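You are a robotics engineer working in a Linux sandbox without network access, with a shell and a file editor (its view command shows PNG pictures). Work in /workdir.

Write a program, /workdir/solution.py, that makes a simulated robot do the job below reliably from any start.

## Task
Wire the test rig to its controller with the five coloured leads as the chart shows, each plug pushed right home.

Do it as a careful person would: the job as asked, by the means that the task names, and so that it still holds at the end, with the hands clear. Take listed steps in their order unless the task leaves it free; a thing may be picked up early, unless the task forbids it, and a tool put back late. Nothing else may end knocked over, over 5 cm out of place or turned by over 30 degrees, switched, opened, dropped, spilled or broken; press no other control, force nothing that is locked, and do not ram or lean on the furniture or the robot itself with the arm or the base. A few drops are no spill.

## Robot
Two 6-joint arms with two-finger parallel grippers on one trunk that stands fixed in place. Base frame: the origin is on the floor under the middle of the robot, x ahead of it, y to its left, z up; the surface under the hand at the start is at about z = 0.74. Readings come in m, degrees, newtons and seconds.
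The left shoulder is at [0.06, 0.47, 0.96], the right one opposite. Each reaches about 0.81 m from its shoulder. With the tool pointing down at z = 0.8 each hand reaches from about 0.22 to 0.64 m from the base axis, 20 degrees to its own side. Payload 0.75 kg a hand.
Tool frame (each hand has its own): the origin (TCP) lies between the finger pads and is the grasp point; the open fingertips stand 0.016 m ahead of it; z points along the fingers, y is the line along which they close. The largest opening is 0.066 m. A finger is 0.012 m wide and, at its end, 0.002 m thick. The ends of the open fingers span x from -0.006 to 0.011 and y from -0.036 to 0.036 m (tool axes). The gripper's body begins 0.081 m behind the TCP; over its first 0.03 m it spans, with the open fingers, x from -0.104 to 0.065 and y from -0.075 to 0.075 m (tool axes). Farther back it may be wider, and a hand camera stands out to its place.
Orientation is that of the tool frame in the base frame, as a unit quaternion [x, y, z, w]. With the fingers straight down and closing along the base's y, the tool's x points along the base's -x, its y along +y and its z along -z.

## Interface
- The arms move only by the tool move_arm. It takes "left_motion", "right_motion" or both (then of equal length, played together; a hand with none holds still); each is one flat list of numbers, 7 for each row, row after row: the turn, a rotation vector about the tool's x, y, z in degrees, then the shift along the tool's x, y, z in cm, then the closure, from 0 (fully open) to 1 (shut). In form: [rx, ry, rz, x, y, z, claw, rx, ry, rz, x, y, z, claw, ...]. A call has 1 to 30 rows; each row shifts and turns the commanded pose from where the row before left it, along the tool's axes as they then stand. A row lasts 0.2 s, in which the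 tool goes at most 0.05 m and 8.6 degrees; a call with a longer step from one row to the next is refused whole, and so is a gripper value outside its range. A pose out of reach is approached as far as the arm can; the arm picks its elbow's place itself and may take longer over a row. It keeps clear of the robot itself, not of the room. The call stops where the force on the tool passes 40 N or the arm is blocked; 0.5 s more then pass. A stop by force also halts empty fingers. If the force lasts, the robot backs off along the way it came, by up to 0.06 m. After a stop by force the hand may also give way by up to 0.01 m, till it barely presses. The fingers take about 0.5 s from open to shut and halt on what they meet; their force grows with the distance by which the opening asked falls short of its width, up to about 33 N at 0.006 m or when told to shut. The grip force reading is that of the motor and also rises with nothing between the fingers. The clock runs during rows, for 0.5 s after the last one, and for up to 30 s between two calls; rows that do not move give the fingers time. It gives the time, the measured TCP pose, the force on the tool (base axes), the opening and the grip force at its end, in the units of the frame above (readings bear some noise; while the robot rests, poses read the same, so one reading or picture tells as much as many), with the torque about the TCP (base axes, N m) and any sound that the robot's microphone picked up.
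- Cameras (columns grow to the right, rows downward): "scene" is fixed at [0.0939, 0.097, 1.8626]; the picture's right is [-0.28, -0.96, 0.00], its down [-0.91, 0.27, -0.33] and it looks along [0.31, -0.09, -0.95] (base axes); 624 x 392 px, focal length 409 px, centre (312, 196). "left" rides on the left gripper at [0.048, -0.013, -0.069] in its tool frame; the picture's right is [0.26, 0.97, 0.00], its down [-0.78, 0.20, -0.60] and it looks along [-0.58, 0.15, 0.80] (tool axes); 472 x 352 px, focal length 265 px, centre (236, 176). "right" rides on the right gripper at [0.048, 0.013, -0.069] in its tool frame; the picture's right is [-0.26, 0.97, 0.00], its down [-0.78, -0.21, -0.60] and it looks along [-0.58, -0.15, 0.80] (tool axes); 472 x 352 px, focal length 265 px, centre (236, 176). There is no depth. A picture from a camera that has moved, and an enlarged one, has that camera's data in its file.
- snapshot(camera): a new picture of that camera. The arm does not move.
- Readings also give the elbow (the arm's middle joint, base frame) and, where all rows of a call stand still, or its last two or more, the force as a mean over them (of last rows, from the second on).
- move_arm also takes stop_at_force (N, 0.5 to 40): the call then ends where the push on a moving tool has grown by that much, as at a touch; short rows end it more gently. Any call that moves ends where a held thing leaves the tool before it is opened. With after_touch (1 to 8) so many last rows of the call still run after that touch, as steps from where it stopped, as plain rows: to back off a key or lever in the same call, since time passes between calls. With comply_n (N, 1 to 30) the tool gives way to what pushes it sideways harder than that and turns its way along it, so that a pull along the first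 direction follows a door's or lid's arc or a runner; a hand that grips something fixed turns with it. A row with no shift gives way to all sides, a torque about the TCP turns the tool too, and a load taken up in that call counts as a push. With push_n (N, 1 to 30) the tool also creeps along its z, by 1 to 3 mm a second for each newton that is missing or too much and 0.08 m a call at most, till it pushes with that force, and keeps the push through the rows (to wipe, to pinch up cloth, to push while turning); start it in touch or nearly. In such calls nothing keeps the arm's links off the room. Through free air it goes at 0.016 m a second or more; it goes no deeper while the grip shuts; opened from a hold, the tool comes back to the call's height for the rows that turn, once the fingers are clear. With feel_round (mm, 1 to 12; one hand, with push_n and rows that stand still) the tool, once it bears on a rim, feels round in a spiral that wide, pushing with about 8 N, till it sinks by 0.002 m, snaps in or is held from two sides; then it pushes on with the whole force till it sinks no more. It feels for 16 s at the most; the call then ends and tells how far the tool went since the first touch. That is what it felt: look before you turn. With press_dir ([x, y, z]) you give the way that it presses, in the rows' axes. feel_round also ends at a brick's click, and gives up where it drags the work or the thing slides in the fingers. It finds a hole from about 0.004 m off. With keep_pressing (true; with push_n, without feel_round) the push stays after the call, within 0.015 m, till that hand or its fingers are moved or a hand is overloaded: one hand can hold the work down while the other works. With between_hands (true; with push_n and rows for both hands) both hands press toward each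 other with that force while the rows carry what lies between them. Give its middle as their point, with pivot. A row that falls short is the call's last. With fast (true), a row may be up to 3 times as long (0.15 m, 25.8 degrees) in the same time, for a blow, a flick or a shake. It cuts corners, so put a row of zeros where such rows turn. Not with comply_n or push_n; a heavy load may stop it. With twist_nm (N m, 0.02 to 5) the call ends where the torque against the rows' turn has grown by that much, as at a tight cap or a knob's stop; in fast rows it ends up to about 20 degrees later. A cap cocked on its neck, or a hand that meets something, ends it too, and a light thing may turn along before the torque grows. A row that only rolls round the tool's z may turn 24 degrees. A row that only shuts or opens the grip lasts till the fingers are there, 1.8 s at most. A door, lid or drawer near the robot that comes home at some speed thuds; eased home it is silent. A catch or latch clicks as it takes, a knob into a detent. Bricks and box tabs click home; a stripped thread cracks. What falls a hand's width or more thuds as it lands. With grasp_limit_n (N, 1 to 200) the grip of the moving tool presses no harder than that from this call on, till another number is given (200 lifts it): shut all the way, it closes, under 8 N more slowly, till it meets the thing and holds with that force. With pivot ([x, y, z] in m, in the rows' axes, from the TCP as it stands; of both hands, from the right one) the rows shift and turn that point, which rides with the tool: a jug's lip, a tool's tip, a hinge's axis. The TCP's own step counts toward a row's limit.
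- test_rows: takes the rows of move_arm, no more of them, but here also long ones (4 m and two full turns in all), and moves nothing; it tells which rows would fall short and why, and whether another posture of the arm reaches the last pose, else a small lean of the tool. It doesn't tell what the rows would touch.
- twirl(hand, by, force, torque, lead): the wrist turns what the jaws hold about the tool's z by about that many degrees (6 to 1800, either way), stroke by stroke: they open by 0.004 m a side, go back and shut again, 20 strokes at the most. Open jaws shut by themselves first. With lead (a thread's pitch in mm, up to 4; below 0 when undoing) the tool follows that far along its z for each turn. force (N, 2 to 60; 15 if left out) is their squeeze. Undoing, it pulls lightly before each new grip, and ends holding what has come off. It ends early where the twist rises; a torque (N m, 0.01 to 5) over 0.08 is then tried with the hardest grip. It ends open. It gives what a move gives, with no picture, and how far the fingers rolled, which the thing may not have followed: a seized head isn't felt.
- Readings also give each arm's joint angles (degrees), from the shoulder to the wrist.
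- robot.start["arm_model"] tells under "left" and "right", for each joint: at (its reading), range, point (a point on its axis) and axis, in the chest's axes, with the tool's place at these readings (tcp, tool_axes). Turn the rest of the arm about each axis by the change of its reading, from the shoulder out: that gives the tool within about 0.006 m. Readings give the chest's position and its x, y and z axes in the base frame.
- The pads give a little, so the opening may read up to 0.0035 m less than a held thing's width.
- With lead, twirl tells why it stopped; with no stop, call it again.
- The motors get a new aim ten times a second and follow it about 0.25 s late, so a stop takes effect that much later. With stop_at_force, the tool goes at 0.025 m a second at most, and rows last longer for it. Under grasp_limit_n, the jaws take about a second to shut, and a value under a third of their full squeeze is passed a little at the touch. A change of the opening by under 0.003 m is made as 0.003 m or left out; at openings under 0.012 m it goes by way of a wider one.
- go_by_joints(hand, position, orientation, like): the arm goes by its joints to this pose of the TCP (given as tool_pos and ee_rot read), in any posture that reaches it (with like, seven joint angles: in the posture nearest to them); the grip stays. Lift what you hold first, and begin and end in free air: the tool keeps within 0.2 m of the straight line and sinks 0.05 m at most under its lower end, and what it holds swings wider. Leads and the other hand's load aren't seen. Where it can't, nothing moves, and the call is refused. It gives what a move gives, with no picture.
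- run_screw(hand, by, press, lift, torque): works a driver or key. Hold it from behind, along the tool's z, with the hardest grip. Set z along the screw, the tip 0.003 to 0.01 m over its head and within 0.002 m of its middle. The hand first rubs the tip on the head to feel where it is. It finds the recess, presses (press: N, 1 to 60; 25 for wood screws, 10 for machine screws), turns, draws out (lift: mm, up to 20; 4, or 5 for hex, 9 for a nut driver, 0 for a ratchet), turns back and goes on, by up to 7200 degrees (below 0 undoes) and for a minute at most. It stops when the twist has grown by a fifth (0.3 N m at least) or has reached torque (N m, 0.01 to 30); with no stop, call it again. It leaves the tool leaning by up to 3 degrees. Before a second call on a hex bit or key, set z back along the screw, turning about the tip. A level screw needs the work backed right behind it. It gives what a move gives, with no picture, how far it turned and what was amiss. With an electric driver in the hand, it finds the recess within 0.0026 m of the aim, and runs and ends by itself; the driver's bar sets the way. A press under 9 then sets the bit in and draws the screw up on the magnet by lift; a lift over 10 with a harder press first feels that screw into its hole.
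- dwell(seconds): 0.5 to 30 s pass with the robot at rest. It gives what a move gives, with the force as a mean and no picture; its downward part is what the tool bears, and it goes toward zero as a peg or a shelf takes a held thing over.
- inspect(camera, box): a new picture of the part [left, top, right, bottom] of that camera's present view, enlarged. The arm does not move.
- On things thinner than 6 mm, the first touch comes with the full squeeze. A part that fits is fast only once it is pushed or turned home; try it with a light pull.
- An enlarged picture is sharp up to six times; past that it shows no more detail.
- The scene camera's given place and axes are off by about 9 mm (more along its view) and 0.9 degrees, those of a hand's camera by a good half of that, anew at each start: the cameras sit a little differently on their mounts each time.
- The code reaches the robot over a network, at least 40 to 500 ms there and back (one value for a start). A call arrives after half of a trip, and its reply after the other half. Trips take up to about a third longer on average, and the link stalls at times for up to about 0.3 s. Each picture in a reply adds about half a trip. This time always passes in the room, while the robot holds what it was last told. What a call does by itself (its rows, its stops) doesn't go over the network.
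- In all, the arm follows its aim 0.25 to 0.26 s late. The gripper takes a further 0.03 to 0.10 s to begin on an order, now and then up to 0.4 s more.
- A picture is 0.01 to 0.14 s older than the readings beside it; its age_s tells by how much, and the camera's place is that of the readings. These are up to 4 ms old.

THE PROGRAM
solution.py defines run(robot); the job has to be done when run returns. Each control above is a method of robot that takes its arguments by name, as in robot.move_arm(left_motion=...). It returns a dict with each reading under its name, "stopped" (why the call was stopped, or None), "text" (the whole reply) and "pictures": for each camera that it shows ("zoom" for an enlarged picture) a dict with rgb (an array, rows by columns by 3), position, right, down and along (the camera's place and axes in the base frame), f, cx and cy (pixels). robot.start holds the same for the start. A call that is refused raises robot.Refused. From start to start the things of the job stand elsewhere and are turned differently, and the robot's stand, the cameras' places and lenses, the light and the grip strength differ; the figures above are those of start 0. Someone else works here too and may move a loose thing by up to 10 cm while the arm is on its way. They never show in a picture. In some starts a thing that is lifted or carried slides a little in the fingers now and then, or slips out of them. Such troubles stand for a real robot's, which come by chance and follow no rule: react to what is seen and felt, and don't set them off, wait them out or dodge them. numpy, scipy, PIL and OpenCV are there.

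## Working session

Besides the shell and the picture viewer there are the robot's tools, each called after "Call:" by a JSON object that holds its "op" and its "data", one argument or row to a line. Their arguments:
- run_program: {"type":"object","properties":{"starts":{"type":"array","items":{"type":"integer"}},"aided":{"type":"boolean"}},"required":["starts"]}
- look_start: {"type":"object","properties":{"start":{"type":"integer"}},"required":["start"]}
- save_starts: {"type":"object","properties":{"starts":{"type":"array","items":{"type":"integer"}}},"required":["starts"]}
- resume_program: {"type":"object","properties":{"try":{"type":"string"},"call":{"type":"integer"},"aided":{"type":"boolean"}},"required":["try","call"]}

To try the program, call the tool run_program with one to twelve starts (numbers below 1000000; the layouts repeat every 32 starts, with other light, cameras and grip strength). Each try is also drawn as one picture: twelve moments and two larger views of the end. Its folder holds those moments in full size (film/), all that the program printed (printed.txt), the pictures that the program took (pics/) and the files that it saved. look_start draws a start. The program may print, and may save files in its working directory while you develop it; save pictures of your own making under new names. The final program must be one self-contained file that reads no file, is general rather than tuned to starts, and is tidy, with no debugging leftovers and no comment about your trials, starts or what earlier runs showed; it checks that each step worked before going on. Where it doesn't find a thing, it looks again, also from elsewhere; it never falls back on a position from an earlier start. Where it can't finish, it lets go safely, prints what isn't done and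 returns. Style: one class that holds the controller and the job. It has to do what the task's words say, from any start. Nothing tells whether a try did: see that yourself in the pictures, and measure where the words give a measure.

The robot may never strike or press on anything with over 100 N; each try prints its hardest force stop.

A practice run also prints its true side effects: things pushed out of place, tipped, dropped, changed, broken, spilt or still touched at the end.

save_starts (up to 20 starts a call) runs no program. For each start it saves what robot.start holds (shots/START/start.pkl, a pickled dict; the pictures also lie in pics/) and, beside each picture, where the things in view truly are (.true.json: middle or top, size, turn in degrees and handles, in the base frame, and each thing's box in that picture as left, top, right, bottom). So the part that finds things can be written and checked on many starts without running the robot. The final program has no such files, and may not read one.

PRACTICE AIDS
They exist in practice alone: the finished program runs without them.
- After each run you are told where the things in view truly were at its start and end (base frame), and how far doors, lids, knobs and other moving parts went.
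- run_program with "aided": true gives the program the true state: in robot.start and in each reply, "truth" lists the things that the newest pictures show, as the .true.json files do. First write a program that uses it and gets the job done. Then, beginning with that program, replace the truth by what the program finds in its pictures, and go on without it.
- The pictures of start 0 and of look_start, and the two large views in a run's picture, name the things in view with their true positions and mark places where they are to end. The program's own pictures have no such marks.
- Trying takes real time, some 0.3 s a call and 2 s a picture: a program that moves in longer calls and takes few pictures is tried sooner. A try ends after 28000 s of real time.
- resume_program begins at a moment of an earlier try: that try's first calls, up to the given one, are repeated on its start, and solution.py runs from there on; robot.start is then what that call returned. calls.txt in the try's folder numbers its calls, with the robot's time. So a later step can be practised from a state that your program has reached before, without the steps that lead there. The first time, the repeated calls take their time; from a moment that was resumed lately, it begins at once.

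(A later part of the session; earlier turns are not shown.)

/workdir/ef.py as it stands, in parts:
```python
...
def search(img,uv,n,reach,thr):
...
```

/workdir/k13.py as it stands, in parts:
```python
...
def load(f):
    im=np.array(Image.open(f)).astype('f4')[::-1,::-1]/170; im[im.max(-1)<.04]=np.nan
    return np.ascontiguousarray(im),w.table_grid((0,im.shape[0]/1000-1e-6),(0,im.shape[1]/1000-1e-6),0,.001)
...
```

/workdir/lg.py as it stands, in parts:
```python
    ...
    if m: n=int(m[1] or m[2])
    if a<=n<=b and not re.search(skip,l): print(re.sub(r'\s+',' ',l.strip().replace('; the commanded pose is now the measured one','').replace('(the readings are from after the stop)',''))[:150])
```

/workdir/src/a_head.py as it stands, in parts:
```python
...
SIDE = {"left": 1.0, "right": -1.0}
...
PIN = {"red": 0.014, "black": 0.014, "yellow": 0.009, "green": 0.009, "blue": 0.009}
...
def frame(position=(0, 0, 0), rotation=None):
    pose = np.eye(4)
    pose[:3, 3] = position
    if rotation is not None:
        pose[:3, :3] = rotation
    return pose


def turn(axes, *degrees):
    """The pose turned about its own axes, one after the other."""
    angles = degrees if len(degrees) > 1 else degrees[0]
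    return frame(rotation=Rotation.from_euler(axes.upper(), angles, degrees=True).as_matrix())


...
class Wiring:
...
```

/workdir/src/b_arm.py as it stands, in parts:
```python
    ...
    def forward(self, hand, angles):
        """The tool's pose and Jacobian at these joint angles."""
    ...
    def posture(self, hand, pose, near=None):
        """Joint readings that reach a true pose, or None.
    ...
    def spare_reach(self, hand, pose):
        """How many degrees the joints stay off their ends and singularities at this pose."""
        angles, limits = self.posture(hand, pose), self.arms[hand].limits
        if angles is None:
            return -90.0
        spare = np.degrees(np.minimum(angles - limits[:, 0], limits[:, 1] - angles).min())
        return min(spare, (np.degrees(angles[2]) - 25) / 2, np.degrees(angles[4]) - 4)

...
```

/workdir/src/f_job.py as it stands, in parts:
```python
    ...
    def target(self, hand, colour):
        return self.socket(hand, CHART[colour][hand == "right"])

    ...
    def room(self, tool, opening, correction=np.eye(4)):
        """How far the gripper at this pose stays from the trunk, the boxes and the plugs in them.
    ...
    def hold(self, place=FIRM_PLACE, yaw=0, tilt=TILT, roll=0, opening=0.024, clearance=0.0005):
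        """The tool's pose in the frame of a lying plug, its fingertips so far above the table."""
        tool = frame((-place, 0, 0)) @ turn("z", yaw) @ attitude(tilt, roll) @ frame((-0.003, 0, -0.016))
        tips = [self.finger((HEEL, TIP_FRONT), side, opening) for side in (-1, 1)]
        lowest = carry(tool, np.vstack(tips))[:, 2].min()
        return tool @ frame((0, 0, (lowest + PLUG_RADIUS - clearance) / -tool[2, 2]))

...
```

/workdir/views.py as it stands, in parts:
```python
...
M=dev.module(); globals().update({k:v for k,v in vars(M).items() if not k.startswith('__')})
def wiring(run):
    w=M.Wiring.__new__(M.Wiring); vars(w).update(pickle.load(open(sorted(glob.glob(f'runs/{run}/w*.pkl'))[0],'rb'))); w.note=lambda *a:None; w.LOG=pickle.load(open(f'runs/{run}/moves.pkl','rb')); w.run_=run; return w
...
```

```bash
cd /workdir && sed -n 118,185p runs/032_start2019/log.txt | sed 's/; the commanded pose is now the measured one//; s/(the readings are from after the stop)//' | tr -s ' ' | cut -c1-140
```

```text
 [174] settle [0. 0.3 0.2] [-0.1 -0.2 0. ] -> [0. 0.3 0.2] [-0.1 -0.2 0. ] 0 calls F [-10.0, -1.7, 2.4]
 [174] press 2 [-17. -0.4 -0.2] [-10.0, -1.7, 2.4]
 [175] press 6 [-10.2 -0.6 -0.3] [-10.4, 1.4, 2.4]
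 [176] press 9 [-6.4 -0.4 -0.3] [-14.3, -0.3, -0.6]
 [177] press 12 [-3.4 -0.4 -0.5] [-19.7, 0.5, 1.6]
 [178] press 14 [ 0.5 -0.2 -0.2] [-21.6, -1.8, -0.7]
 [179] press 16 [ 1.9 -0. 0. ] [-33.7, -0.9, 1.4]
 [180] pressed 16 [ 2.1 -0.1 0. ] [-37.5, 0.6, 4.9]
 [186] sight [543.4 408.9 790.2] ypr [ 0.2 0.7 -11. ] hits 34 1
 [186] socket [544.3 409.1 789.7] ypr [0.4 0. 0. ] hits 37 0
 [186] seat left red 0.9
 [186] insert right red
 [188] settle [ 8.6 -0.3 4.6] [0.7 0.5 0.4] -> [-0.3 -0.3 -3. ] [-0.1 0. -0.2] 2 calls F [-13.1, -13.8, 2.4]
 [189] held [502.3 -40.1 793.2] ypr [-1.2 -3.7 8.9] hits 51 6
 [189] socket [541.5 -40.6 790.1] ypr [-0.7 0. 0. ] hits 38 0
 [189] inhand [-12.2 -0.2 17.2] 21.1 10.0 0.01
 [192] settle [-0.6 0.1 -1.3] [-0.1 0. 0.1] -> [-0.6 0.1 -1.3] [-0.1 0. 0.1] 0 calls F [-15.4, -15.1, 1.5]
 [192] press 2 [-16.4 0. 1.3] [-15.4, -15.1, 1.5]
 [193] press 6 [-10.9 0.9 -0.1] [-18.5, -14.5, 1.0]
 [194] press 9 [-6.8 0.5 0.2] [-13.0, -7.3, 0.5]
 [195] press 12 [-4.8 0.9 0.2] [-32.8, -22.0, 2.9]
 STOP 196 stopped in row 2 (right hand): the force on the tool passed its limit at 40 N 
 [198] settle [-15. 1.9 6.3] [ 0.5 -0.4 0.1] -> [-0.1 -0.5 0.1] [-0.2 0.2 0.2] 1 calls F [14.0, 15.9, -5.4]
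 [199] held [501.6 -39.5 789.3] ypr [-1.2 -2.6 8.8] hits 55 0
 [199] socket [541.7 -40.3 790.6] ypr [-0.7 -0. -0. ] hits 42 0
 [199] inhand [-12.1 -0.1 17.2] 21.6 10.0 0.0098
 [202] settle [0.7 0.1 0.1] [ 0.1 -0.4 0.2] -> [0.7 0.1 0.1] [ 0.1 -0.4 0.2] 0 calls F [-15.1, -14.4, 2.8]
 [202] press 2 [-17.7 0.1 -0.1] [-15.1, -14.4, 2.8]
 [203] press 6 [-10.5 0.7 -0.4] [-18.5, -17.7, 2.4]
 [204] press 9 [-6.2 0.6 -0.3] [-8.1, -1.3, 0.9]
 [205] press 12 [-4.9 0.3 0. ] [-26.9, -15.7, 0.9]
 STOP 206 stopped in row 2 (right hand): the force on the tool passed its limit at 40 N 
 [208] settle [-15.8 2.3 7.1] [ 0.4 -0.8 -0.1] -> [-0.4 -0.6 -0.2] [-0.1 0.5 -0. ] 1 calls F [15.0, 15.8, -6.3]
 [209] held [502.3 -39. 790.2] ypr [-1. -2.6 8.7] hits 55 0
 [209] socket [541.7 -40.3 790.3] ypr [-0.7 -0. -0. ] hits 43 0
 [209] inhand [-12.2 -0.2 17.5] 21.9 10.0 0.01
 [212] settle [-0.3 -0.8 0.1] [ 0. -0.2 0.1] -> [-0.3 -0.8 0.1] [ 0. -0.2 0.1] 0 calls F [-15.7, -15.8, 2.6]
 [212] press 2 [-16.7 1. -0.1] [-15.7, -15.8, 2.6]
 [213] press 6 [-11.4 0.4 -2. ] [-15.2, -14.4, 2.6]
 [214] press 9 [-7.3 0.4 -2. ] [-19.1, -14.5, -0.2]
 [215] press 12 [-4.9 0.5 -2.1] [-27.3, -16.9, 0.2]
 STOP 216 stopped in row 2 (right hand): the force on the tool passed its limit at 40 N 
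 [218] settle [-15.4 2.3 6.3] [ 0.4 -0.3 0.3] -> [ 0.2 -0.9 -0.6] [-0.1 -0. -0.2] 1 calls F [14.9, 17.0, -5.8]
 [219] held [501.4 -38.7 792.3] ypr [-0.8 -1.9 8.6] hits 55 0
 [219] socket [541.7 -40.5 790.7] ypr [-0.7 -0. 0. ] hits 44 0
 [219] inhand [-12.1 -0.1 17.5] 22.1 10.0 0.0099
 [222] settle [ 0.4 -0.3 -0.4] [-0.4 -0.1 -0.5] -> [ 0.4 -0.3 -0.4] [-0.4 -0.1 -0.5] 0 calls F [-13.8, -14.8, 1.8]
 [222] press 2 [-17.4 0.5 0.4] [-13.8, -14.8, 1.8]
 [223] press 6 [-10.4 0.3 1.1] [-18.7, -16.8, 3.2]
 [224] press 9 [-8.5 0.3 1.2] [-15.6, -9.9, 1.3]
 [225] press 12 [-5.5 0.2 1.3] [-25.6, -18.0, 0.8]
 STOP 226 stopped in row 2 (right hand): the force on the tool passed its limit at 40 N 
right hand, red lead: the plug does not go into its socket
 [227] putback right red
 [227] spot right [372.1 -65. 747.4] -60
 [229] settle [ -1.7 -0.1 -13.4] [-0.3 0.7 -0. ] -> [-1. -0.5 -1.1] [-0. 0.5 -0.1] 1 calls F [-9.4, -19.9, 6.4]
 [237] loose False {'red': [(373, -70, -53)], 'black': [(296, -313, -83), (270, 362, 75)], 'green': [(342, -315, -83), (332, 435, 90)]}
== [237] t=358.1 red ('right', 373.2, -69.9, -53, 'space', 31.100000381469727)
 [240] sight [374.8 -70.2 747.7] ypr [-50.1 0.3 -15. ] hits 44 0
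 [240] plan right (0.016, 0, 25.0, 0, 0.024, 0.0005) True 0.0 0.0911
 [242] sight [373.9 -68.8 747.8] ypr [-50.2 0.6 -14. ] hits 73 0
 [245] settle [ 6.9 -3.2 -10.7] [ 0.2 -0.4 0.6] -> [1.2 1.2 1.4] [0.3 0.1 0.1] 3 calls F [-7.4, -18.4, 3.5]
 [247] settle [ 1.2 -3.6 -6.7] [-0.2 0.2 0.2] -> [-0.6 -0.4 0.3] [ 0. -0.1 0.1] 1 calls F [2.3, 7.1, 7.5]
 [248] gripped right 0.0143
 [249] insert right red
 [250] settle [11.6 1.1 2.3] [-0.2 -0.5 0.5] -> [-0.2 1.4 -0.4] [-0.1 0.2 -0.3] 1 calls F [-12.6, -14.5, 2.8]
 [251] held [502.6 -41.9 791.5] ypr [ 0.1 -0.4 9.3] hits 35 13
 [251] socket [541.6 -40.6 790.2] ypr [-0.7 0. -0. ] hits 34 0
```

```bash
cd /workdir && cat mont.py | head -20; ls runs/032_start2016/*.jpg | sed 's/.*\///' | awk -F'[o_]' '($2>=384 && $2<=720)' | tr '\n' ' '; echo; grep -c "press 30" runs/032_*/log.txt; sed -n 345,440p runs/032_start2016/log.txt | sed 's/; the commanded pose is now the measured one//; s/(the readings are from after the stop)//' | tr -s ' ' | cut -c1-140 | grep -v "seat\|socket \[" | head -70
```

```text
import sys,glob,numpy as np,cv2
from PIL import Image
def mont(files,out,cols=3,scale=1):
    ims=[]
    for f in files:
        im=np.array(Image.open(f).convert('RGB'))
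        if scale!=1: im=cv2.resize(im,None,fx=scale,fy=scale,interpolation=cv2.INTER_CUBIC if scale>1 else cv2.INTER_AREA)
        cv2.putText(im,f.split('/')[-1][:-4],(3,12),0,0.45,(255,0,255),1); ims.append(im)
    H=max(i.shape[0] for i in ims);W=max(i.shape[1] for i in ims)
    rows=(len(ims)+cols-1)//cols
    g=np.zeros((rows*H,cols*W,3),'u1')
    for k,i in enumerate(ims): g[k//cols*H:k//cols*H+i.shape[0],k%cols*W:k%cols*W+i.shape[1]]=i
    Image.fromarray(g).save(out)
if __name__=='__main__':
    mont(sys.argv[3:],'v/m.png',int(sys.argv[1]),float(sys.argv[2]))
o384_072_held.jpg o384_073_socket.jpg o393_074_held.jpg o393_075_socket.jpg o404_076_held.jpg o404_077_socket.jpg o414_078_held.jpg o414_079_socket.jpg o438_080_sight.jpg o440_081_sight.jpg o442_082_edge.jpg o448_083_sight.jpg o461_084_sight.jpg o469_085_sight.jpg o471_086_sight.jpg o479_087_sight.jpg o481_088_sight.jpg o520_089_sight.jpg o522_090_sight.jpg o561_091_sight.jpg o563_092_sight.jpg o580_093_sight.jpg o582_094_sight.jpg o590_095_sight.jpg o592_096_sight.jpg o631_097_sight.jpg o633_098_sight.jpg o638_099_sight.jpg o638_100_socket.jpg o640_101_sight.jpg o640_102_socket.jpg o642_103_sight.jpg o642_104_socket.jpg o644_105_sight.jpg o644_106_socket.jpg o646_107_sight.jpg o646_108_socket.jpg o650_109_sight.jpg o652_110_sight.jpg o654_111_sight.jpg o654_112_socket.jpg o656_113_sight.jpg o656_114_socket.jpg o658_115_sight.jpg o658_116_socket.jpg o660_117_sight.jpg o660_118_socket.jpg o699_119_sight.jpg o701_120_sight.jpg o717_121_sight.jpg o719_122_sight.jpg 
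runs/032_start2000/log.txt:1
runs/032_start2014/log.txt:0
runs/032_start2015/log.txt:2
runs/032_start2016/log.txt:2
runs/032_start2017/log.txt:2
runs/032_start2018/log.txt:0
runs/032_start2019/log.txt:0
runs/032_start2020/log.txt:0
runs/032_start2021/log.txt:0
runs/032_start2022/log.txt:0
runs/032_start2023/log.txt:2
runs/032_start2028/log.txt:0
 [565] tug right [395. -74.4 747.4] [305. -44.2 758.7] 168
 [568] settle [-0.9 0.2 -5.3] [0.2 0. 0.4] -> [-1.6 -0.5 -1.1] [-0.3 0.3 0.2] 2 calls F [-0.2, -4.9, 7.8]
 [569] gripped right 0.0022
 [577] loose False {'red': [(349, -81, -68)]}
== [577] t=821.7 red ('right', 348.7, -81.2, -68, 'space', 10.5)
 [580] sight [353. -85.1 747.4] ypr [-58.5 0.5 -0.9] hits 28 15
 [580] plan right (0.024, 0, 10, 0, 0.024, 0.0005) False 30.0 0.0823
 [582] sight [352.4 -82.9 748.6] ypr [-62.9 4. 16. ] hits 37 31
right hand, red lead: no plug lies flat where it was seen
 [587] loose False {'red': [(349, -81, -68)]}
== [587] t=839.7 red ('right', 348.7, -81.2, -68, 'space', 10.5)
 [590] sight [353.2 -84.7 747.6] ypr [-57.6 0.8 1.7] hits 28 15
 [590] plan right (0.024, 0, 10, 0, 0.024, 0.0005) False 30.0 0.0823
 [592] sight [352.3 -82.5 749. ] ypr [-63. 3.6 15.3] hits 35 30
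right hand, red lead: no plug lies flat where it was seen
 [597] loose False {}
 [628] loose True {'red': [(351, -83, -68)]}
== [628] t=901.6 red ('right', 350.7, -83.2, -68, 'space', 11.899999618530273)
 [631] sight [353.2 -84.6 747.4] ypr [-57.8 0.6 3.8] hits 29 14
 [631] plan right (0.024, 0, 10, 0, 0.024, 0.0005) False 30.0 0.0823
 [633] sight [352.4 -82.4 748.8] ypr [-62.6 3.8 15.3] hits 37 31
right hand, red lead: no plug lies flat where it was seen
 [635] finalcheck
 [638] sight [539.4 410.9 787.7] ypr [ 0.1 0.4 20.9] hits 37 0
 [640] sight [539.4 347. 788.5] ypr [ 0.4 -0.5 0.7] hits 38 0
 [642] sight [540. 258.3 788.6] ypr [ 0.8 -0.2 1.8] hits 39 0
 [644] sight [540.4 183.7 788.6] ypr [ 0. -0.1 2.8] hits 39 0
 [646] sight [541.8 108.5 788.6] ypr [-0.2 -0.7 8.3] hits 36 0
 [650] sight [552.4 -39.7 789.7] ypr [ 0.1 -0.2 0.3] hits 1 36
 [652] sight [552.7 -39.4 789.7] ypr [-0.5 0. -0.1] hits 1 30
right hand, red lead: the socket is empty
 [654] sight [552.8 -98.1 789.7] ypr [-0.6 -0.8 -1.9] hits 38 0
 [656] sight [ 551.4 -176.1 790.2] ypr [-0.5 -0.3 8.5] hits 39 0
 [658] sight [ 550.7 -236.8 789.8] ypr [-1. -0.4 1.1] hits 40 0
 [660] sight [ 550.8 -297. 789.7] ypr [-1. -0.8 0.3] hits 39 0
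 [665] loose False {}
 [696] loose True {}
 [699] sight [552.4 -39.7 789.7] ypr [ 0. -0.2 0.2] hits 1 36
 [701] sight [552.7 -39.4 789.7] ypr [-0.5 0. 0. ] hits 0 31
right hand, red lead: the socket is empty
 [703] tug right [347. -84.4 747.4] [284.9 -14.9 758.7] -21
 [706] settle [-3.7 -0.5 -5. ] [-0.1 0.2 -0.4] -> [-2.1 -0.6 -1. ] [-0.4 0.1 0.3] 2 calls F [10.5, 14.9, 10.0]
 [707] gripped right 0.0
 STOP 710 a pose is out of reach
 STOP 710 a pose is out of reach
 STOP 710 a pose is out of reach
 [714] loose False {'red': [(328, -10, -45)]}
== [714] t=1034.3 red ('right', 327.6, -10.0, -45, 'space', 19.700000762939453)
 [717] sight [331.9 -15.4 747.6] ypr [-36.1 0.5 -19.8] hits 30 18
 [717] plan right (0.016, 0, 10, 0, 0.024, 0.0005) False 22.0 0.0664
 [719] sight [331.2 -14.3 747.2] ypr [-39.3 3.9 -24.7] hits 39 37
right hand, red lead: no plug lies flat where it was seen
 [724] loose False {'red': [(328, -10, -45)]}
== [724] t=1051.4 red ('right', 327.6, -10.0, -45, 'space', 19.700000762939453)
 [727] sight [332.6 -15.2 747.3] ypr [-35.6 0.9 -0.3] hits 28 19
 [727] plan right (0.016, 0, 10, 0, 0.024, 0.0005) False 22.0 0.0669
 [729] sight [309.2 4.3 748.5] ypr [140.8 -0.7 -19.4] hits 38 32
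right hand, red lead: no plug lies flat where it was seen
 [734] loose False {}
 [765] loose True {'red': [(324, -5, -30)]}
== [765] t=1113.6 red ('right', 324.0, -4.9, -30, 'space', 25.899999618530273)
 [768] sight [332.2 -14.9 747.4] ypr [-40.4 1.1 -5.9] hits 30 15
 [768] plan right (0.016, 0, 10, 0, 0.024, 0.0005) False 22.0 0.0676
 [770] sight [310.4 3.5 748.1] ypr [141. -2.3 -15.8] hits 36 31
right hand, red lead: no plug lies flat where it was seen
 [775] loose False {}
 [806] loose True {}
 [809] sight [552.6 -39.5 789.7] ypr [-0.3 -0. 0.1] hits 1 36
 [811] sight [552.7 -39.4 789.7] ypr [-0.5 0. 0. ] hits 0 31
right hand, red lead: the socket is empty
```

```bash
cd /workdir && d=runs/032_start2016; python3 mont.py 3 1 $d/o384_072_held.jpg $d/o393_074_held.jpg $d/o414_078_held.jpg $d/o440_081_sight.jpg $d/o461_084_sight.jpg $d/o481_088_sight.jpg $d/o582_094_sight.jpg $d/o717_121_sight.jpg $d/o719_122_sight.jpg
```

```text
(no output)
```

View /workdir/v/m.png

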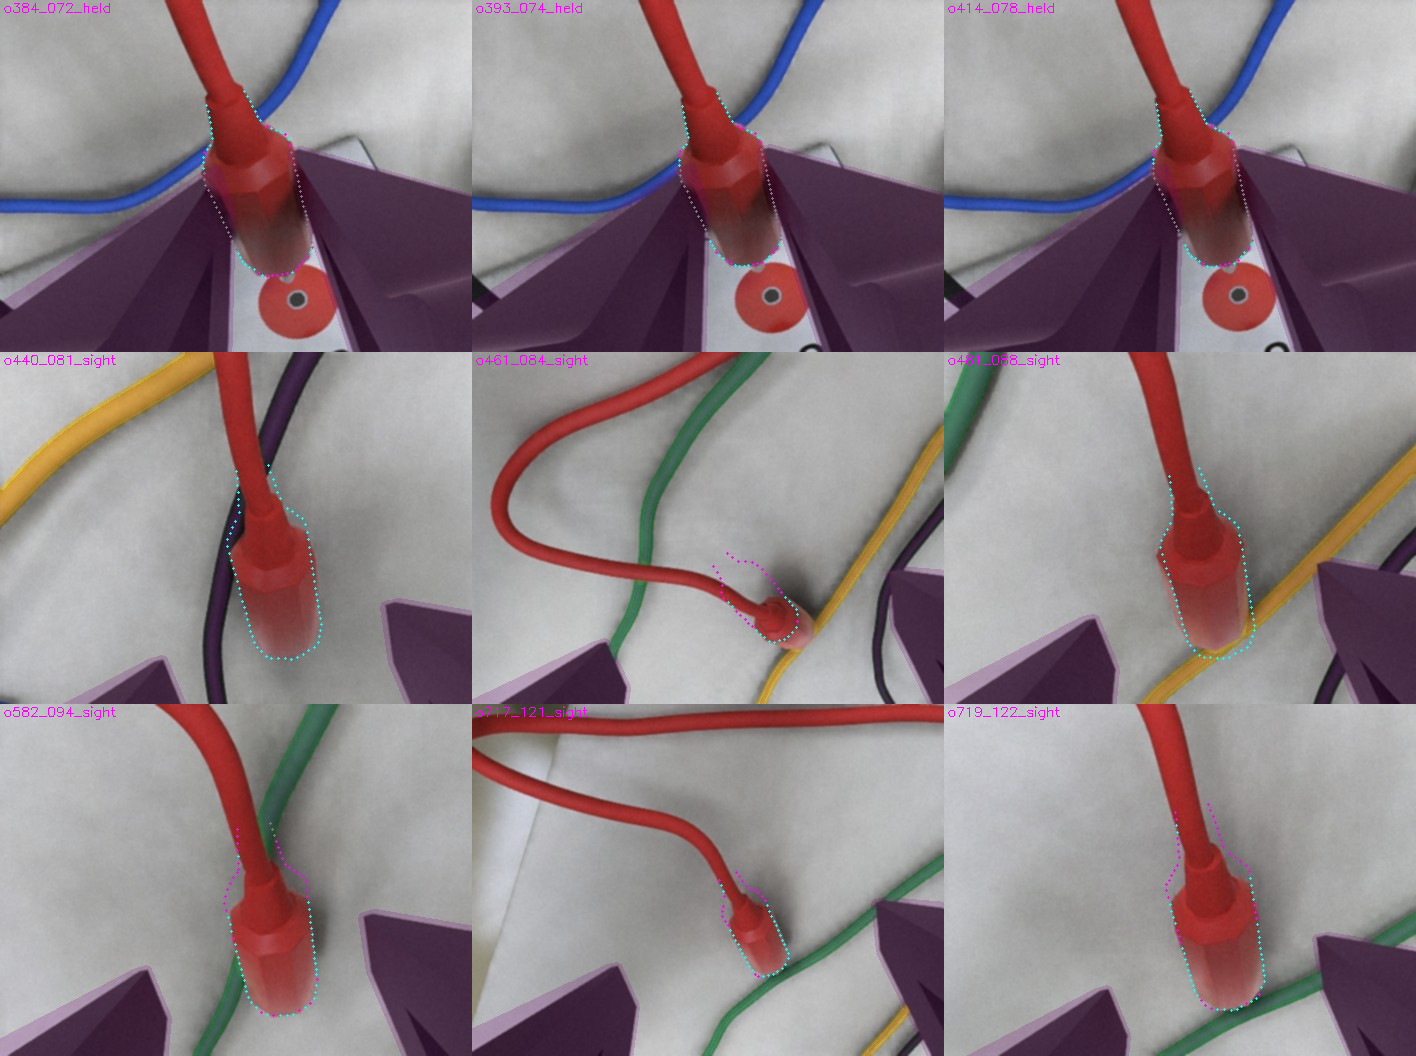

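```bash
cd /workdir && cat views.py | head -30; cat k24.py; cat > k29.py <<'EOF'
from views import *
import sys,re
np.set_printoptions(precision=2,suppress=True,linewidth=170)
for run in sys.argv[1:]:
    L=pickle.load(open(f'runs/{run}/moves.pkl','rb'))
    wf=sorted(glob.glob(f'runs/{run}/w*.pkl'))[0]; w=M.Wiring.__new__(M.Wiring); vars(w).update(pickle.load(open(wf,'rb')))
    cur=None
    for l in open(f'runs/{run}/log.txt'):
        m=re.search(r'\] insert (\w+) (\w+)',l)
        if m: cur=m.groups()
        m=re.search(r'\[(\d+)\] press 2 ',l)
        if m and cur and cur[1] in('red','green'):
            e=[x for x in L if x[0]==cur[0] and x[1]==int(m[1])]
            if e:
                h,n,aim,rd,q,F,Mo,_,_=e[0]; J=w.forward(h,q)[1]
                print(run[9:],cur,np.degrees(q).round(0),np.array(F),'tau',J.T@np.r_[F,Mo])
            cur=None
EOF
python3 k29.py 032_start2016 032_start2019 032_start2020 032_start2018 032_start2023 032_start2021 032_start2022
```

```text
import dev,glob,re,json,pickle,numpy as np,cv2
from PIL import Image
M=dev.module(); globals().update({k:v for k,v in vars(M).items() if not k.startswith('__')})
def wiring(run):
    w=M.Wiring.__new__(M.Wiring); vars(w).update(pickle.load(open(sorted(glob.glob(f'runs/{run}/w*.pkl'))[0],'rb'))); w.note=lambda *a:None; w.LOG=pickle.load(open(f'runs/{run}/moves.pkl','rb')); w.run_=run; return w
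def view(w,n,opening=None):
    calls=[int(l.split()[0]) for l in open(f'runs/{w.run_}/calls.txt') if 'inspect' in l]
    fs=sorted(glob.glob(f'runs/{w.run_}/pics/*_zoom.png'),key=lambda f:int(f.split('/')[-1].split('_')[0])); f=fs[calls.index(n)]
    p=json.load(open(f[:-3]+'json')); p['rgb']=np.array(Image.open(f).convert('RGB'))
    e=min([[x for x in w.LOG if x[1]<n and x[0]==h][-1] for h in SIDE],key=lambda x:norm(x[3][:3,3]-p['position'])); h=e[0]
    w.state={h+'_tool_pos':e[3][:3,3],h+'_ee_rot':Rotation.from_matrix(e[3][:3,:3]).as_quat(),h+'_joint angles':np.degrees(np.insert(e[4],2,0)),h+'_opening':opening}
    v=w.view_of(p); v.pose=w.pose(h)@w.arms[h].mount; w.hide_fingers(v,w.pose(h),opening); return h,v
def sights(run):
    L=open(f'runs/{run}/log.txt').read().split('\n'); col=None; out=[]; second=False
    for i,l in enumerate(L):
        if l.startswith('=='): col=l.split()[3]
        m=re.match(r' \[(\d+)\] sight \[(.*?)\] ypr \[(.*?)\] hits (\d+) (\d+)',l)
        if m and float(m[2].split()[2])<785: out.append((run,int(m[1]),col,np.array(m[2].split(),float)/1000,float(m[3].split()[0]),int(m[4]),int(m[5]),' plan ' in L[i-1]))
    return out
import glob,re,numpy as np,sys,collections
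rows=[]
for d in sorted(sum([glob.glob(f'runs/{r}_*') for r in sys.argv[1:]],[])):
    cur=None
    for l in open(d+'/log.txt'):
        m=re.match(r' \[(\d+)\] insert (\w+) (\w+)',l)
        if m: cur=dict(d=d[5:],n=int(m[1]),h=m[2],c=m[3],p=[],stop=False,tries=0); continue
        if cur is None: continue
        m=re.match(r' \[\d+\] press(ed)? (\d+) \[(.*?)\] \[(.*?)\]',l)
        if m:
            if m[2]=='2' and not m[1]: cur['tries']+=1; cur['p']=[]
            cur['p'].append((int(m[2])+bool(m[1]),*map(float,m[3].split()),*map(float,m[4].split(','))))
        if 'STOP' in l: cur['stop']=True
        m=re.match(r' \[\d+\] seat \w+ \w+ (\S+)',l)
        if m or ' lead: ' in l:
            cur['seat']=float(m[1]) if m and m[1]!='None' else 99; rows.append(cur); cur=None
rows=[r for r in rows if r['p'] and not (r['d']=='030_start4' and r['n']>388)]
print(len(rows),'reseat/failed:',[(r['d'],r['n'],r['h'][0],r['c'],r['seat'],r['tries']) for r in rows if r['seat']>1.8 or r['tries']>1])
G=collections.defaultdict(list)
for r in rows:
    P=np.array(r['p'])
    if r['seat']>1.8: continue
    far=np.where(P[:,1]<P[-1,1]-2.5)[0]
    if P[-1,1]<-2.5: k=len(P)-1
    elif len(far): k=far[-1]
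    else: continue
    G[r['h'],r['c']].append((P[k,0],-P[k,4],np.linalg.norm(P[k,4:]),-P[0,4],P[0,5],P[k,5],P[k,1]))
for k in sorted(G):
    a=np.array(G[k]); print(k,len(a),'next push',np.percentile(a[:,0],[10,50,90,100]),'Fx',np.percentile(a[:,1],[50,90,100]).round(),'norm',np.percentile(a[:,2],[50,90,100]).round(),'free',np.median(a[:,3:5],0).round(),'Fy',np.median(a[:,5]).round(),'at',np.median(a[:,6]).round(1))
2016 ('left', 'green') [ 37.  37.  90. -24.  35.  57.] [-11.    7.7   2.9] tau [-0.26  0.39  3.78  0.31  2.03 -0.02]
2016 ('right', 'green') [ 24.  30. 104. -25.  27.  43.] [-11.9  -6.1   2.2] tau [-0.68  0.82  4.34  0.16  2.   -0.07]
2016 ('left', 'red') [ -2.  25. 119.  66.  21. -56.] [-10.7  -1.    3.3] tau [ 0.98  0.27  3.52 -0.36  1.31  0.06]
2016 ('right', 'red') [ 47.  53.  60. -16.  47.  55.] [-15.2 -16.3   2.9] tau [-0.87  1.6   5.38  0.16  3.66 -0.05]
2019 ('left', 'red') [ -1.  25. 116.  54.  23. -49.] [-10.   -1.7   2.4] tau [ 1.21  0.39  3.3  -0.22  1.41  0.08]
2019 ('right', 'red') [ 47.  50.  64. -15.  42.  60.] [-15.4 -15.1   1.5] tau [-0.05  2.18  5.71  0.36  3.43 -0.03]
2019 ('right', 'red') [ 48.  50.  66. -17.  41.  62.] [-13.4 -13.8   4.2] tau [-0.52  0.76  4.71  0.27  3.43  0.04]
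2019 ('left', 'green') [ 38.  37.  90. -28.  35.  55.] [-10.3   8.9   2.5] tau [-0.94  0.54  3.87  0.24  2.06 -0.03]
2019 ('right', 'green') [ 25.  28. 107. -25.  23.  47.] [-11.   -4.8   4.6] tau [-0.28 -0.36  3.36  0.3   1.72  0.08]
2020 ('left', 'red') [ -3.  18. 130.  75.  18. -63.] [-8.6 -2.5  3.6] tau [ 1.09 -0.21  2.66 -0.25  0.72  0.03]
2020 ('right', 'red') [ 55.  48.  68. -26.  50.  68.] [-10.  -14.5   3.6] tau [-1.42  0.89  4.58  0.36  3.45  0.05]
2020 ('left', 'green') [ 41.  30. 103. -30.  29.  70.] [-9.9  7.3  2.2] tau [ 0.08  0.52  3.78  0.34  1.6  -0.04]
2020 ('right', 'green') [ 29.  22. 118. -35.  19.  58.] [-8.4 -4.9  3.1] tau [-0.31 -0.11  2.9   0.19  1.11 -0.01]
2018 ('left', 'red') [ 27.  21. 121. -34.  18.  56.] [-9.7  4.7  3.1] tau [-0.14  0.15  3.44  0.21  1.29 -0.03]
2018 ('right', 'red') [ 47.  37.  90. -32.  41.  64.] [-10.4  -8.8   4.4] tau [-0.14 -0.    3.76  0.44  2.41 -0.04]
2018 ('left', 'green') [ 52.  42.  81. -29.  43.  68.] [-9.3 12.7  3.2] tau [-1.28  0.45  4.12  0.31  2.54 -0.  ]
2018 ('right', 'green') [  3.  20. 126.  69.  20. -63.] [-9.1  0.3  3.5] tau [ 0.72 -0.07  2.86 -0.28  0.8   0.06]
2023 ('left', 'red') [ -5.  24. 117.  44.  19. -42.] [-10.   -1.8   3. ] tau [ 0.69  0.    3.06 -0.2   1.13  0.02]
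2023 ('right', 'red') [ 50.  52.  62. -11.  33.  62.] [-13.8 -16.2   2.5] tau [-0.4   1.23  4.85  0.16  2.95  0.01]
2023 ('left', 'green') [ 32.  33.  98. -25.  31.  52.] [-10.9   5.2   3.2] tau [ 0.3  -0.05  3.25  0.33  1.51 -0.01]
2023 ('right', 'green') [ 32.  30. 102. -25.  26.  51.] [-11.3  -6.1   1.8] tau [ 0.02  0.7   4.01  0.32  1.7  -0.02]
2021 ('left', 'red') [ -1.  25. 117.  59.  22. -48.] [-9.9 -1.8  3.8] tau [ 1.31 -0.25  2.89 -0.4   1.23 -0.09]
2021 ('right', 'red') [ 48.  51.  64. -18.  43.  61.] [-12.8 -14.1   4. ] tau [-0.77  0.36  4.17  0.14  2.96 -0.03]
2021 ('left', 'green') [ 38.  37.  90. -25.  36.  57.] [-11.9   8.2   1.9] tau [-0.17  0.92  4.29  0.36  2.13 -0.03]
2021 ('right', 'green') [ 25.  29. 106. -26.  24.  48.] [-10.8  -4.5   3. ] tau [-0.11  0.13  3.46  0.23  1.55 -0.01]
2022 ('left', 'green') [ 38.  38.  88. -24.  38.  56.] [-11.3   9.1   2.4] tau [-0.77  0.74  4.19  0.25  2.28 -0.02]
2022 ('right', 'green') [ 26.  29. 106. -28.  24.  47.] [-12.1  -5.7   3.1] tau [-0.31  0.27  4.01  0.25  1.76 -0.02]
2022 ('left', 'red') [  9.  24. 116. -15.  16.  25.] [-10.8   1.4   4.1] tau [ 0.01 -0.04  3.41  0.12  1.65  0.01]
2022 ('right', 'red') [ 48.  51.  64. -19.  43.  60.] [-14.8 -15.6   2.4] tau [-0.42  1.65  5.36  0.33  3.38 -0.03]
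2022 ('right', 'red') [ 49.  50.  65. -22.  41.  63.] [-13.9 -16.2   3. ] tau [-1.09  1.23  5.14  0.26  3.32 -0.03]
```

```bash
cd /workdir && for r in 2000 2015 2017 2023; do echo == $r; grep -B5 -A5 "press 30" runs/032_start$r/log.txt | sed 's/; the commanded pose is now the measured one//; s/(the readings are from after the stop)//' | tr -s ' ' | cut -c1-110 | grep -v "sight\|socket"; done; python3 k24.py 032 | cut -c1-900
```

```text
== 2000
 [207] settle [ 0. 1.1 -0.4] [-0.1 0.2 0.1] -> [ 0. 1.1 -0.4] [-0.1 0.2 0.1] 0 calls F [-11.4, 11.2, 2.2]
 [207] press 2 [-12. -1. 0.4] [-11.4, 11.2, 2.2]
 [208] press 6 [-6.1 0.7 -0.2] [-16.5, 13.3, 4.0]
 [209] press 9 [-4. 0.5 -0.1] [-17.7, 9.1, 3.5]
 [210] press 12 [-2.5 0.6 -0.2] [-24.6, 13.0, 3.3]
 [211] press 30 [ 1.1 0.7 -0.5] [-23.4, 10.7, 1.1]
 STOP 212 stopped in row 3 (left hand): the force on the tool passed its limit at 40 N 
 [216] seat left green 0.4
 [216] insert right green
== 2015
 [211] settle [-0.7 0.2 0.9] [ 0.2 -0.1 -0.3] -> [-0.7 0.2 0.9] [ 0.2 -0.1 -0.3] 0 calls F [-9.4, 2.6, 2.7]
 [211] press 2 [-16.3 -0.3 -0.9] [-9.4, 2.6, 2.7]
 [212] press 6 [-10.1 -0.4 -0.8] [-14.8, 4.7, 5.4]
 [213] press 9 [-6.6 -0.1 -0.4] [-20.0, 4.5, 2.3]
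 [214] press 12 [-5.2 -0.3 -0.2] [-32.5, 5.4, 6.3]
 [215] press 30 [-4.2 -0.4 -0.6] [-36.6, 5.9, 8.0]
 STOP 216 stopped in row 2 (left hand): the force on the tool passed its limit at 40 N 
 [218] settle [-15. 0.5 2.5] [-0.3 -0.2 -0.1] -> [-1.1 -1. -0.3] [0.3 0.1 0.2] 1 calls F [11.0, -3.1, -5.4]
 [219] held [458.8 361.4 787.9] ypr [ 0.2 -1.8 -2.1] hits 45 0
 [219] inhand [-12.5 0.3 17.9] 22.3 -0.0 0.0037
 [222] settle [-0.2 0.8 0.3] [ 0.1 -0. 0.3] -> [-0.2 0.8 0.3] [ 0.1 -0. 0.3] 0 calls F [-9.2, 2.9, 3.0]
 [222] press 2 [-16.8 -0.9 -0.3] [-9.2, 2.9, 3.0]
 [223] press 6 [-12.3 0.1 -2.3] [-13.5, 3.6, 0.9]
 [224] press 9 [-10.7 0. -2.7] [-17.4, 3.9, -0.3]
 [225] press 12 [-6.1 0.3 -1.5] [-19.8, 4.5, -3.2]
 [226] press 30 [-2. 0.1 -0.7] [-23.7, 5.2, -2.8]
 STOP 227 stopped in row 5 (left hand): the force on the tool passed its limit at 40 N 
 [231] seat left red 0.4
 [231] insert right red
== 2017
 [424] settle [ 0.7 -0.5 0.6] [ 0.1 -0.1 0. ] -> [ 0.7 -0.5 0.6] [ 0.1 -0.1 0. ] 0 calls F [-12.4, -10.6, 2.8]
 [424] press 2 [-17.7 0.7 -0.6] [-12.4, -10.6, 2.8]
 [425] press 6 [-10.5 0.2 -0.3] [-16.5, -12.5, 2.8]
 [426] press 9 [-6.8 0.2 -0.2] [-17.3, -11.3, -0.9]
 [427] press 12 [-4.6 0.7 -0.5] [-21.4, -9.5, 1.9]
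 [428] press 30 [-0.7 0.4 -0.4] [-24.1, -10.1, -1.0]
 STOP 429 stopped in row 6 (right hand): the force on the tool passed its limit at 40 N 
 [433] seat right black 0.3
 [436] finalcheck
--
 [460] settle [ 7.8 0.3 -17.5] [ 0.5 0.5 -0.4] -> [ 1.6 -0.2 2.4] [-0.1 -0.2 -0.3] 4 calls F [13.7, 10.0, -5.8
 [461] press 2 [-4.1 0.1 -2.5] [13.1, 8.6, 0.5]
 [462] press 6 [-4.1 0.2 -2.3] [-18.0, -10.3, 1.8]
 [463] press 9 [-3.6 0.5 -2.3] [-19.9, -9.4, 0.3]
 [464] press 12 [-2.7 0.4 -2.3] [-21.5, -8.9, -0.4]
 [465] press 30 [-2.2 0.5 -2.4] [-27.7, -9.7, -0.5]
 STOP 466 stopped in row 4 (right hand): the force on the tool passed its limit at 40 N 
 [470] seat right blue 0.6
== 2023
 [144] settle [ 8.1 7.6 -14.5] [-0. 0.1 -0.3] -> [0.4 0.8 0.8] [ 0.1 -0.1 -0.2] 4 calls F [5.4, 5.6, -6.7]
 [145] press 2 [-5.3 -1. -0.8] [4.2, 6.8, -2.8]
 [146] press 6 [-5. -0.8 -1. ] [-18.1, -14.5, 5.8]
 [147] press 9 [-4.9 -0.5 -0.7] [-27.6, -19.9, 4.7]
 [148] press 12 [-3.2 -0.8 -0.7] [-26.1, -16.7, 2.7]
 [149] press 30 [-0.7 -0.5 -1. ] [-25.5, -12.3, 3.1]
 STOP 150 stopped in row 3 (right hand): the force on the tool passed its limit at 40 N 
 [154] seat right red 0.1
 [160] loose False {'black': [(252, -264, -90), (266, 406, 90)], 'yellow': [(478, 420, 82), (444, -250, -90)],
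--
 [398] settle [ 6.8 6.8 -16.4] [ 0.8 -0.2 -0.1] -> [0. 0.1 0.4] [0.2 0.2 0.1] 1 calls F [-12.8, -13.5, 2.7]
 [399] press 2 [-1.6 -0.1 -0.7] [-13.0, -12.3, 4.2]
 [400] press 6 [-1.4 -0.3 -0.7] [-17.0, -13.9, 4.4]
 [401] press 9 [-0.3 -0.2 -0.3] [-21.0, -15.8, 4.9]
 [402] press 12 [ 0.2 -0.5 -0.5] [-29.7, -20.3, 3.5]
 [403] press 30 [ 0.5 -0.7 -0.5] [-23.6, -9.5, 4.5]
 STOP 404 stopped in row 3 (right hand): the force on the tool passed its limit at 40 N 
 [408] seat right black 0.3
122 reseat/failed: [('032_start2000', 191, 'l', 'green', 0.4, 2), ('032_start2015', 195, 'l', 'red', 0.4, 3), ('032_start2016', 85, 'r', 'black', 3.1, 2), ('032_start2016', 381, 'r', 'red', 99, 4), ('032_start2017', 408, 'r', 'black', 0.3, 2), ('032_start2019', 186, 'r', 'red', 99, 4), ('032_start2019', 361, 'r', 'black', 1.5, 2), ('032_start2022', 312, 'r', 'red', 99, 4), ('032_start2023', 125, 'r', 'red', 4.6, 1)]
('left', 'black') 12 next push [12. 12. 14. 18.] Fx [26. 28. 38.] norm [27. 29. 39.] free [10.  3.] Fy 5.0 at -4.0
('left', 'blue') 12 next push [12. 12. 14. 16.] Fx [26. 30. 31.] norm [31. 35. 36.] free [12. 12.] Fy 15.0 at -3.2
('left', 'green') 12 next push [ 9.3 12.  13.8 14. ] Fx [23. 28. 30.] norm [25. 32. 33.] free [11.  9.] Fy 10.0 at -3.4
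('left', 'red') 12 next push [ 9.3 12.  15.8 18. ] Fx [20. 29. 31.] norm [21. 29. 31.] free [10.  1.] Fy 2.0 at -3.6
('left', 'yellow') 12 next push [ 9. 12. 14. 20.] Fx [26. 28. 34.] norm [27. 30. 35.] free [10.  6.] Fy 8.0 at -3.4
('right', 'black') 11 next push [12. 12. 14. 16.] Fx [24. 27. 33.] norm [26. 32. 36.] free [ 11. -11.] Fy -11.0 at -4.3
('right', 'blue') 12 next push [ 9.  12.  13.8 14. ] Fx [24. 26. 28.] norm [26. 30. 31.] free [11. -8.] Fy -10.0 at -3.7
('right', 'green') 12 next push [ 9. 12. 12. 16.] Fx [26. 29. 32.] norm [27. 30. 34.] free [10. -5.] Fy -7.0 at -2.8
('right', 'red') 10 next push [12.  14.  14.2 16. ] Fx [27. 32. 33.] norm [31. 38. 39.] free [ 12. -14.] Fy -17.0 at -4.0
('right', 'yellow') 12 next push [ 9.3 12.  13.8 18. ] Fx [25. 28. 32.] norm [26. 30. 33.] free [10. -6.] Fy -8.0 at -2.5
```

```bash
cd /workdir && cat > k30.py <<'EOF'
from views import *
for run in ('032_start2016','032_start2023','032_start2020','032_start2018'):
  w=wiring(run)
  for h,c in (('right','red'),('right','black'),('left','blue'),('left','green'),('right','blue')):
    w.plugged={(h,k):0 for k in PIN if k!=c}
    s=w.target(h,c); out=[]
    for roll in -SIDE[h]*np.arange(0,46,10):
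        t=s@turn('x',roll)@w.hold(); q=w.posture(h,t)
        out.append((int(roll),round(np.degrees(q[2])),round(w.spare_reach(h,t)),round(1000*w.room(t,.015)),round(1000*w.room(t@frame((0,0,-.03)),.026))))
    print(run[9:],h,c,np.round(s[:2,3],3),out)
EOF
python3 k30.py
```

```text
2016 right red [ 0.553 -0.039] [(0, 42, 9, 10, 23), (10, 56, 15, 10, 23), (20, 66, 20, 10, 23), (30, 74, 18, 8, 17), (40, 80, 12, 2, 9)]
2016 right black [ 0.552 -0.099] [(0, 65, 20, 10, 23), (10, 73, 24, 10, 23), (20, 81, 23, 10, 23), (30, 87, 14, 8, 23), (40, 91, 14, 2, 19)]
2016 left blue [0.542 0.108] [(0, 70, 23, 6, 23), (-10, 79, 27, 6, 20), (-20, 85, 18, 6, 19), (-30, 91, 9, 6, 19), (-40, 95, 11, 6, 16)]
2016 left green [0.541 0.183] [(0, 87, 31, 6, 23), (-10, 93, 21, 6, 20), (-20, 98, 12, 6, 19), (-30, 102, 10, 6, 19), (-40, 105, 18, 6, 16)]
2016 right blue [ 0.552 -0.179] [(0, 83, 29, 10, 23), (10, 89, 26, 10, 23), (20, 94, 17, 10, 23), (30, 99, 14, 8, 17), (40, 102, 20, 2, 9)]Traceback (most recent call last):
  File "/workdir/k30.py", line 9, in <module>
    out.append((int(roll),round(np.degrees(q[2])),round(w.spare_reach(h,t)),round(1000*w.room(t,.015)),round(1000*w.room(t@frame((0,0,-.03)),.026))))
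                                           ~^^^
TypeError: 'NoneType' object is not subscriptable
```

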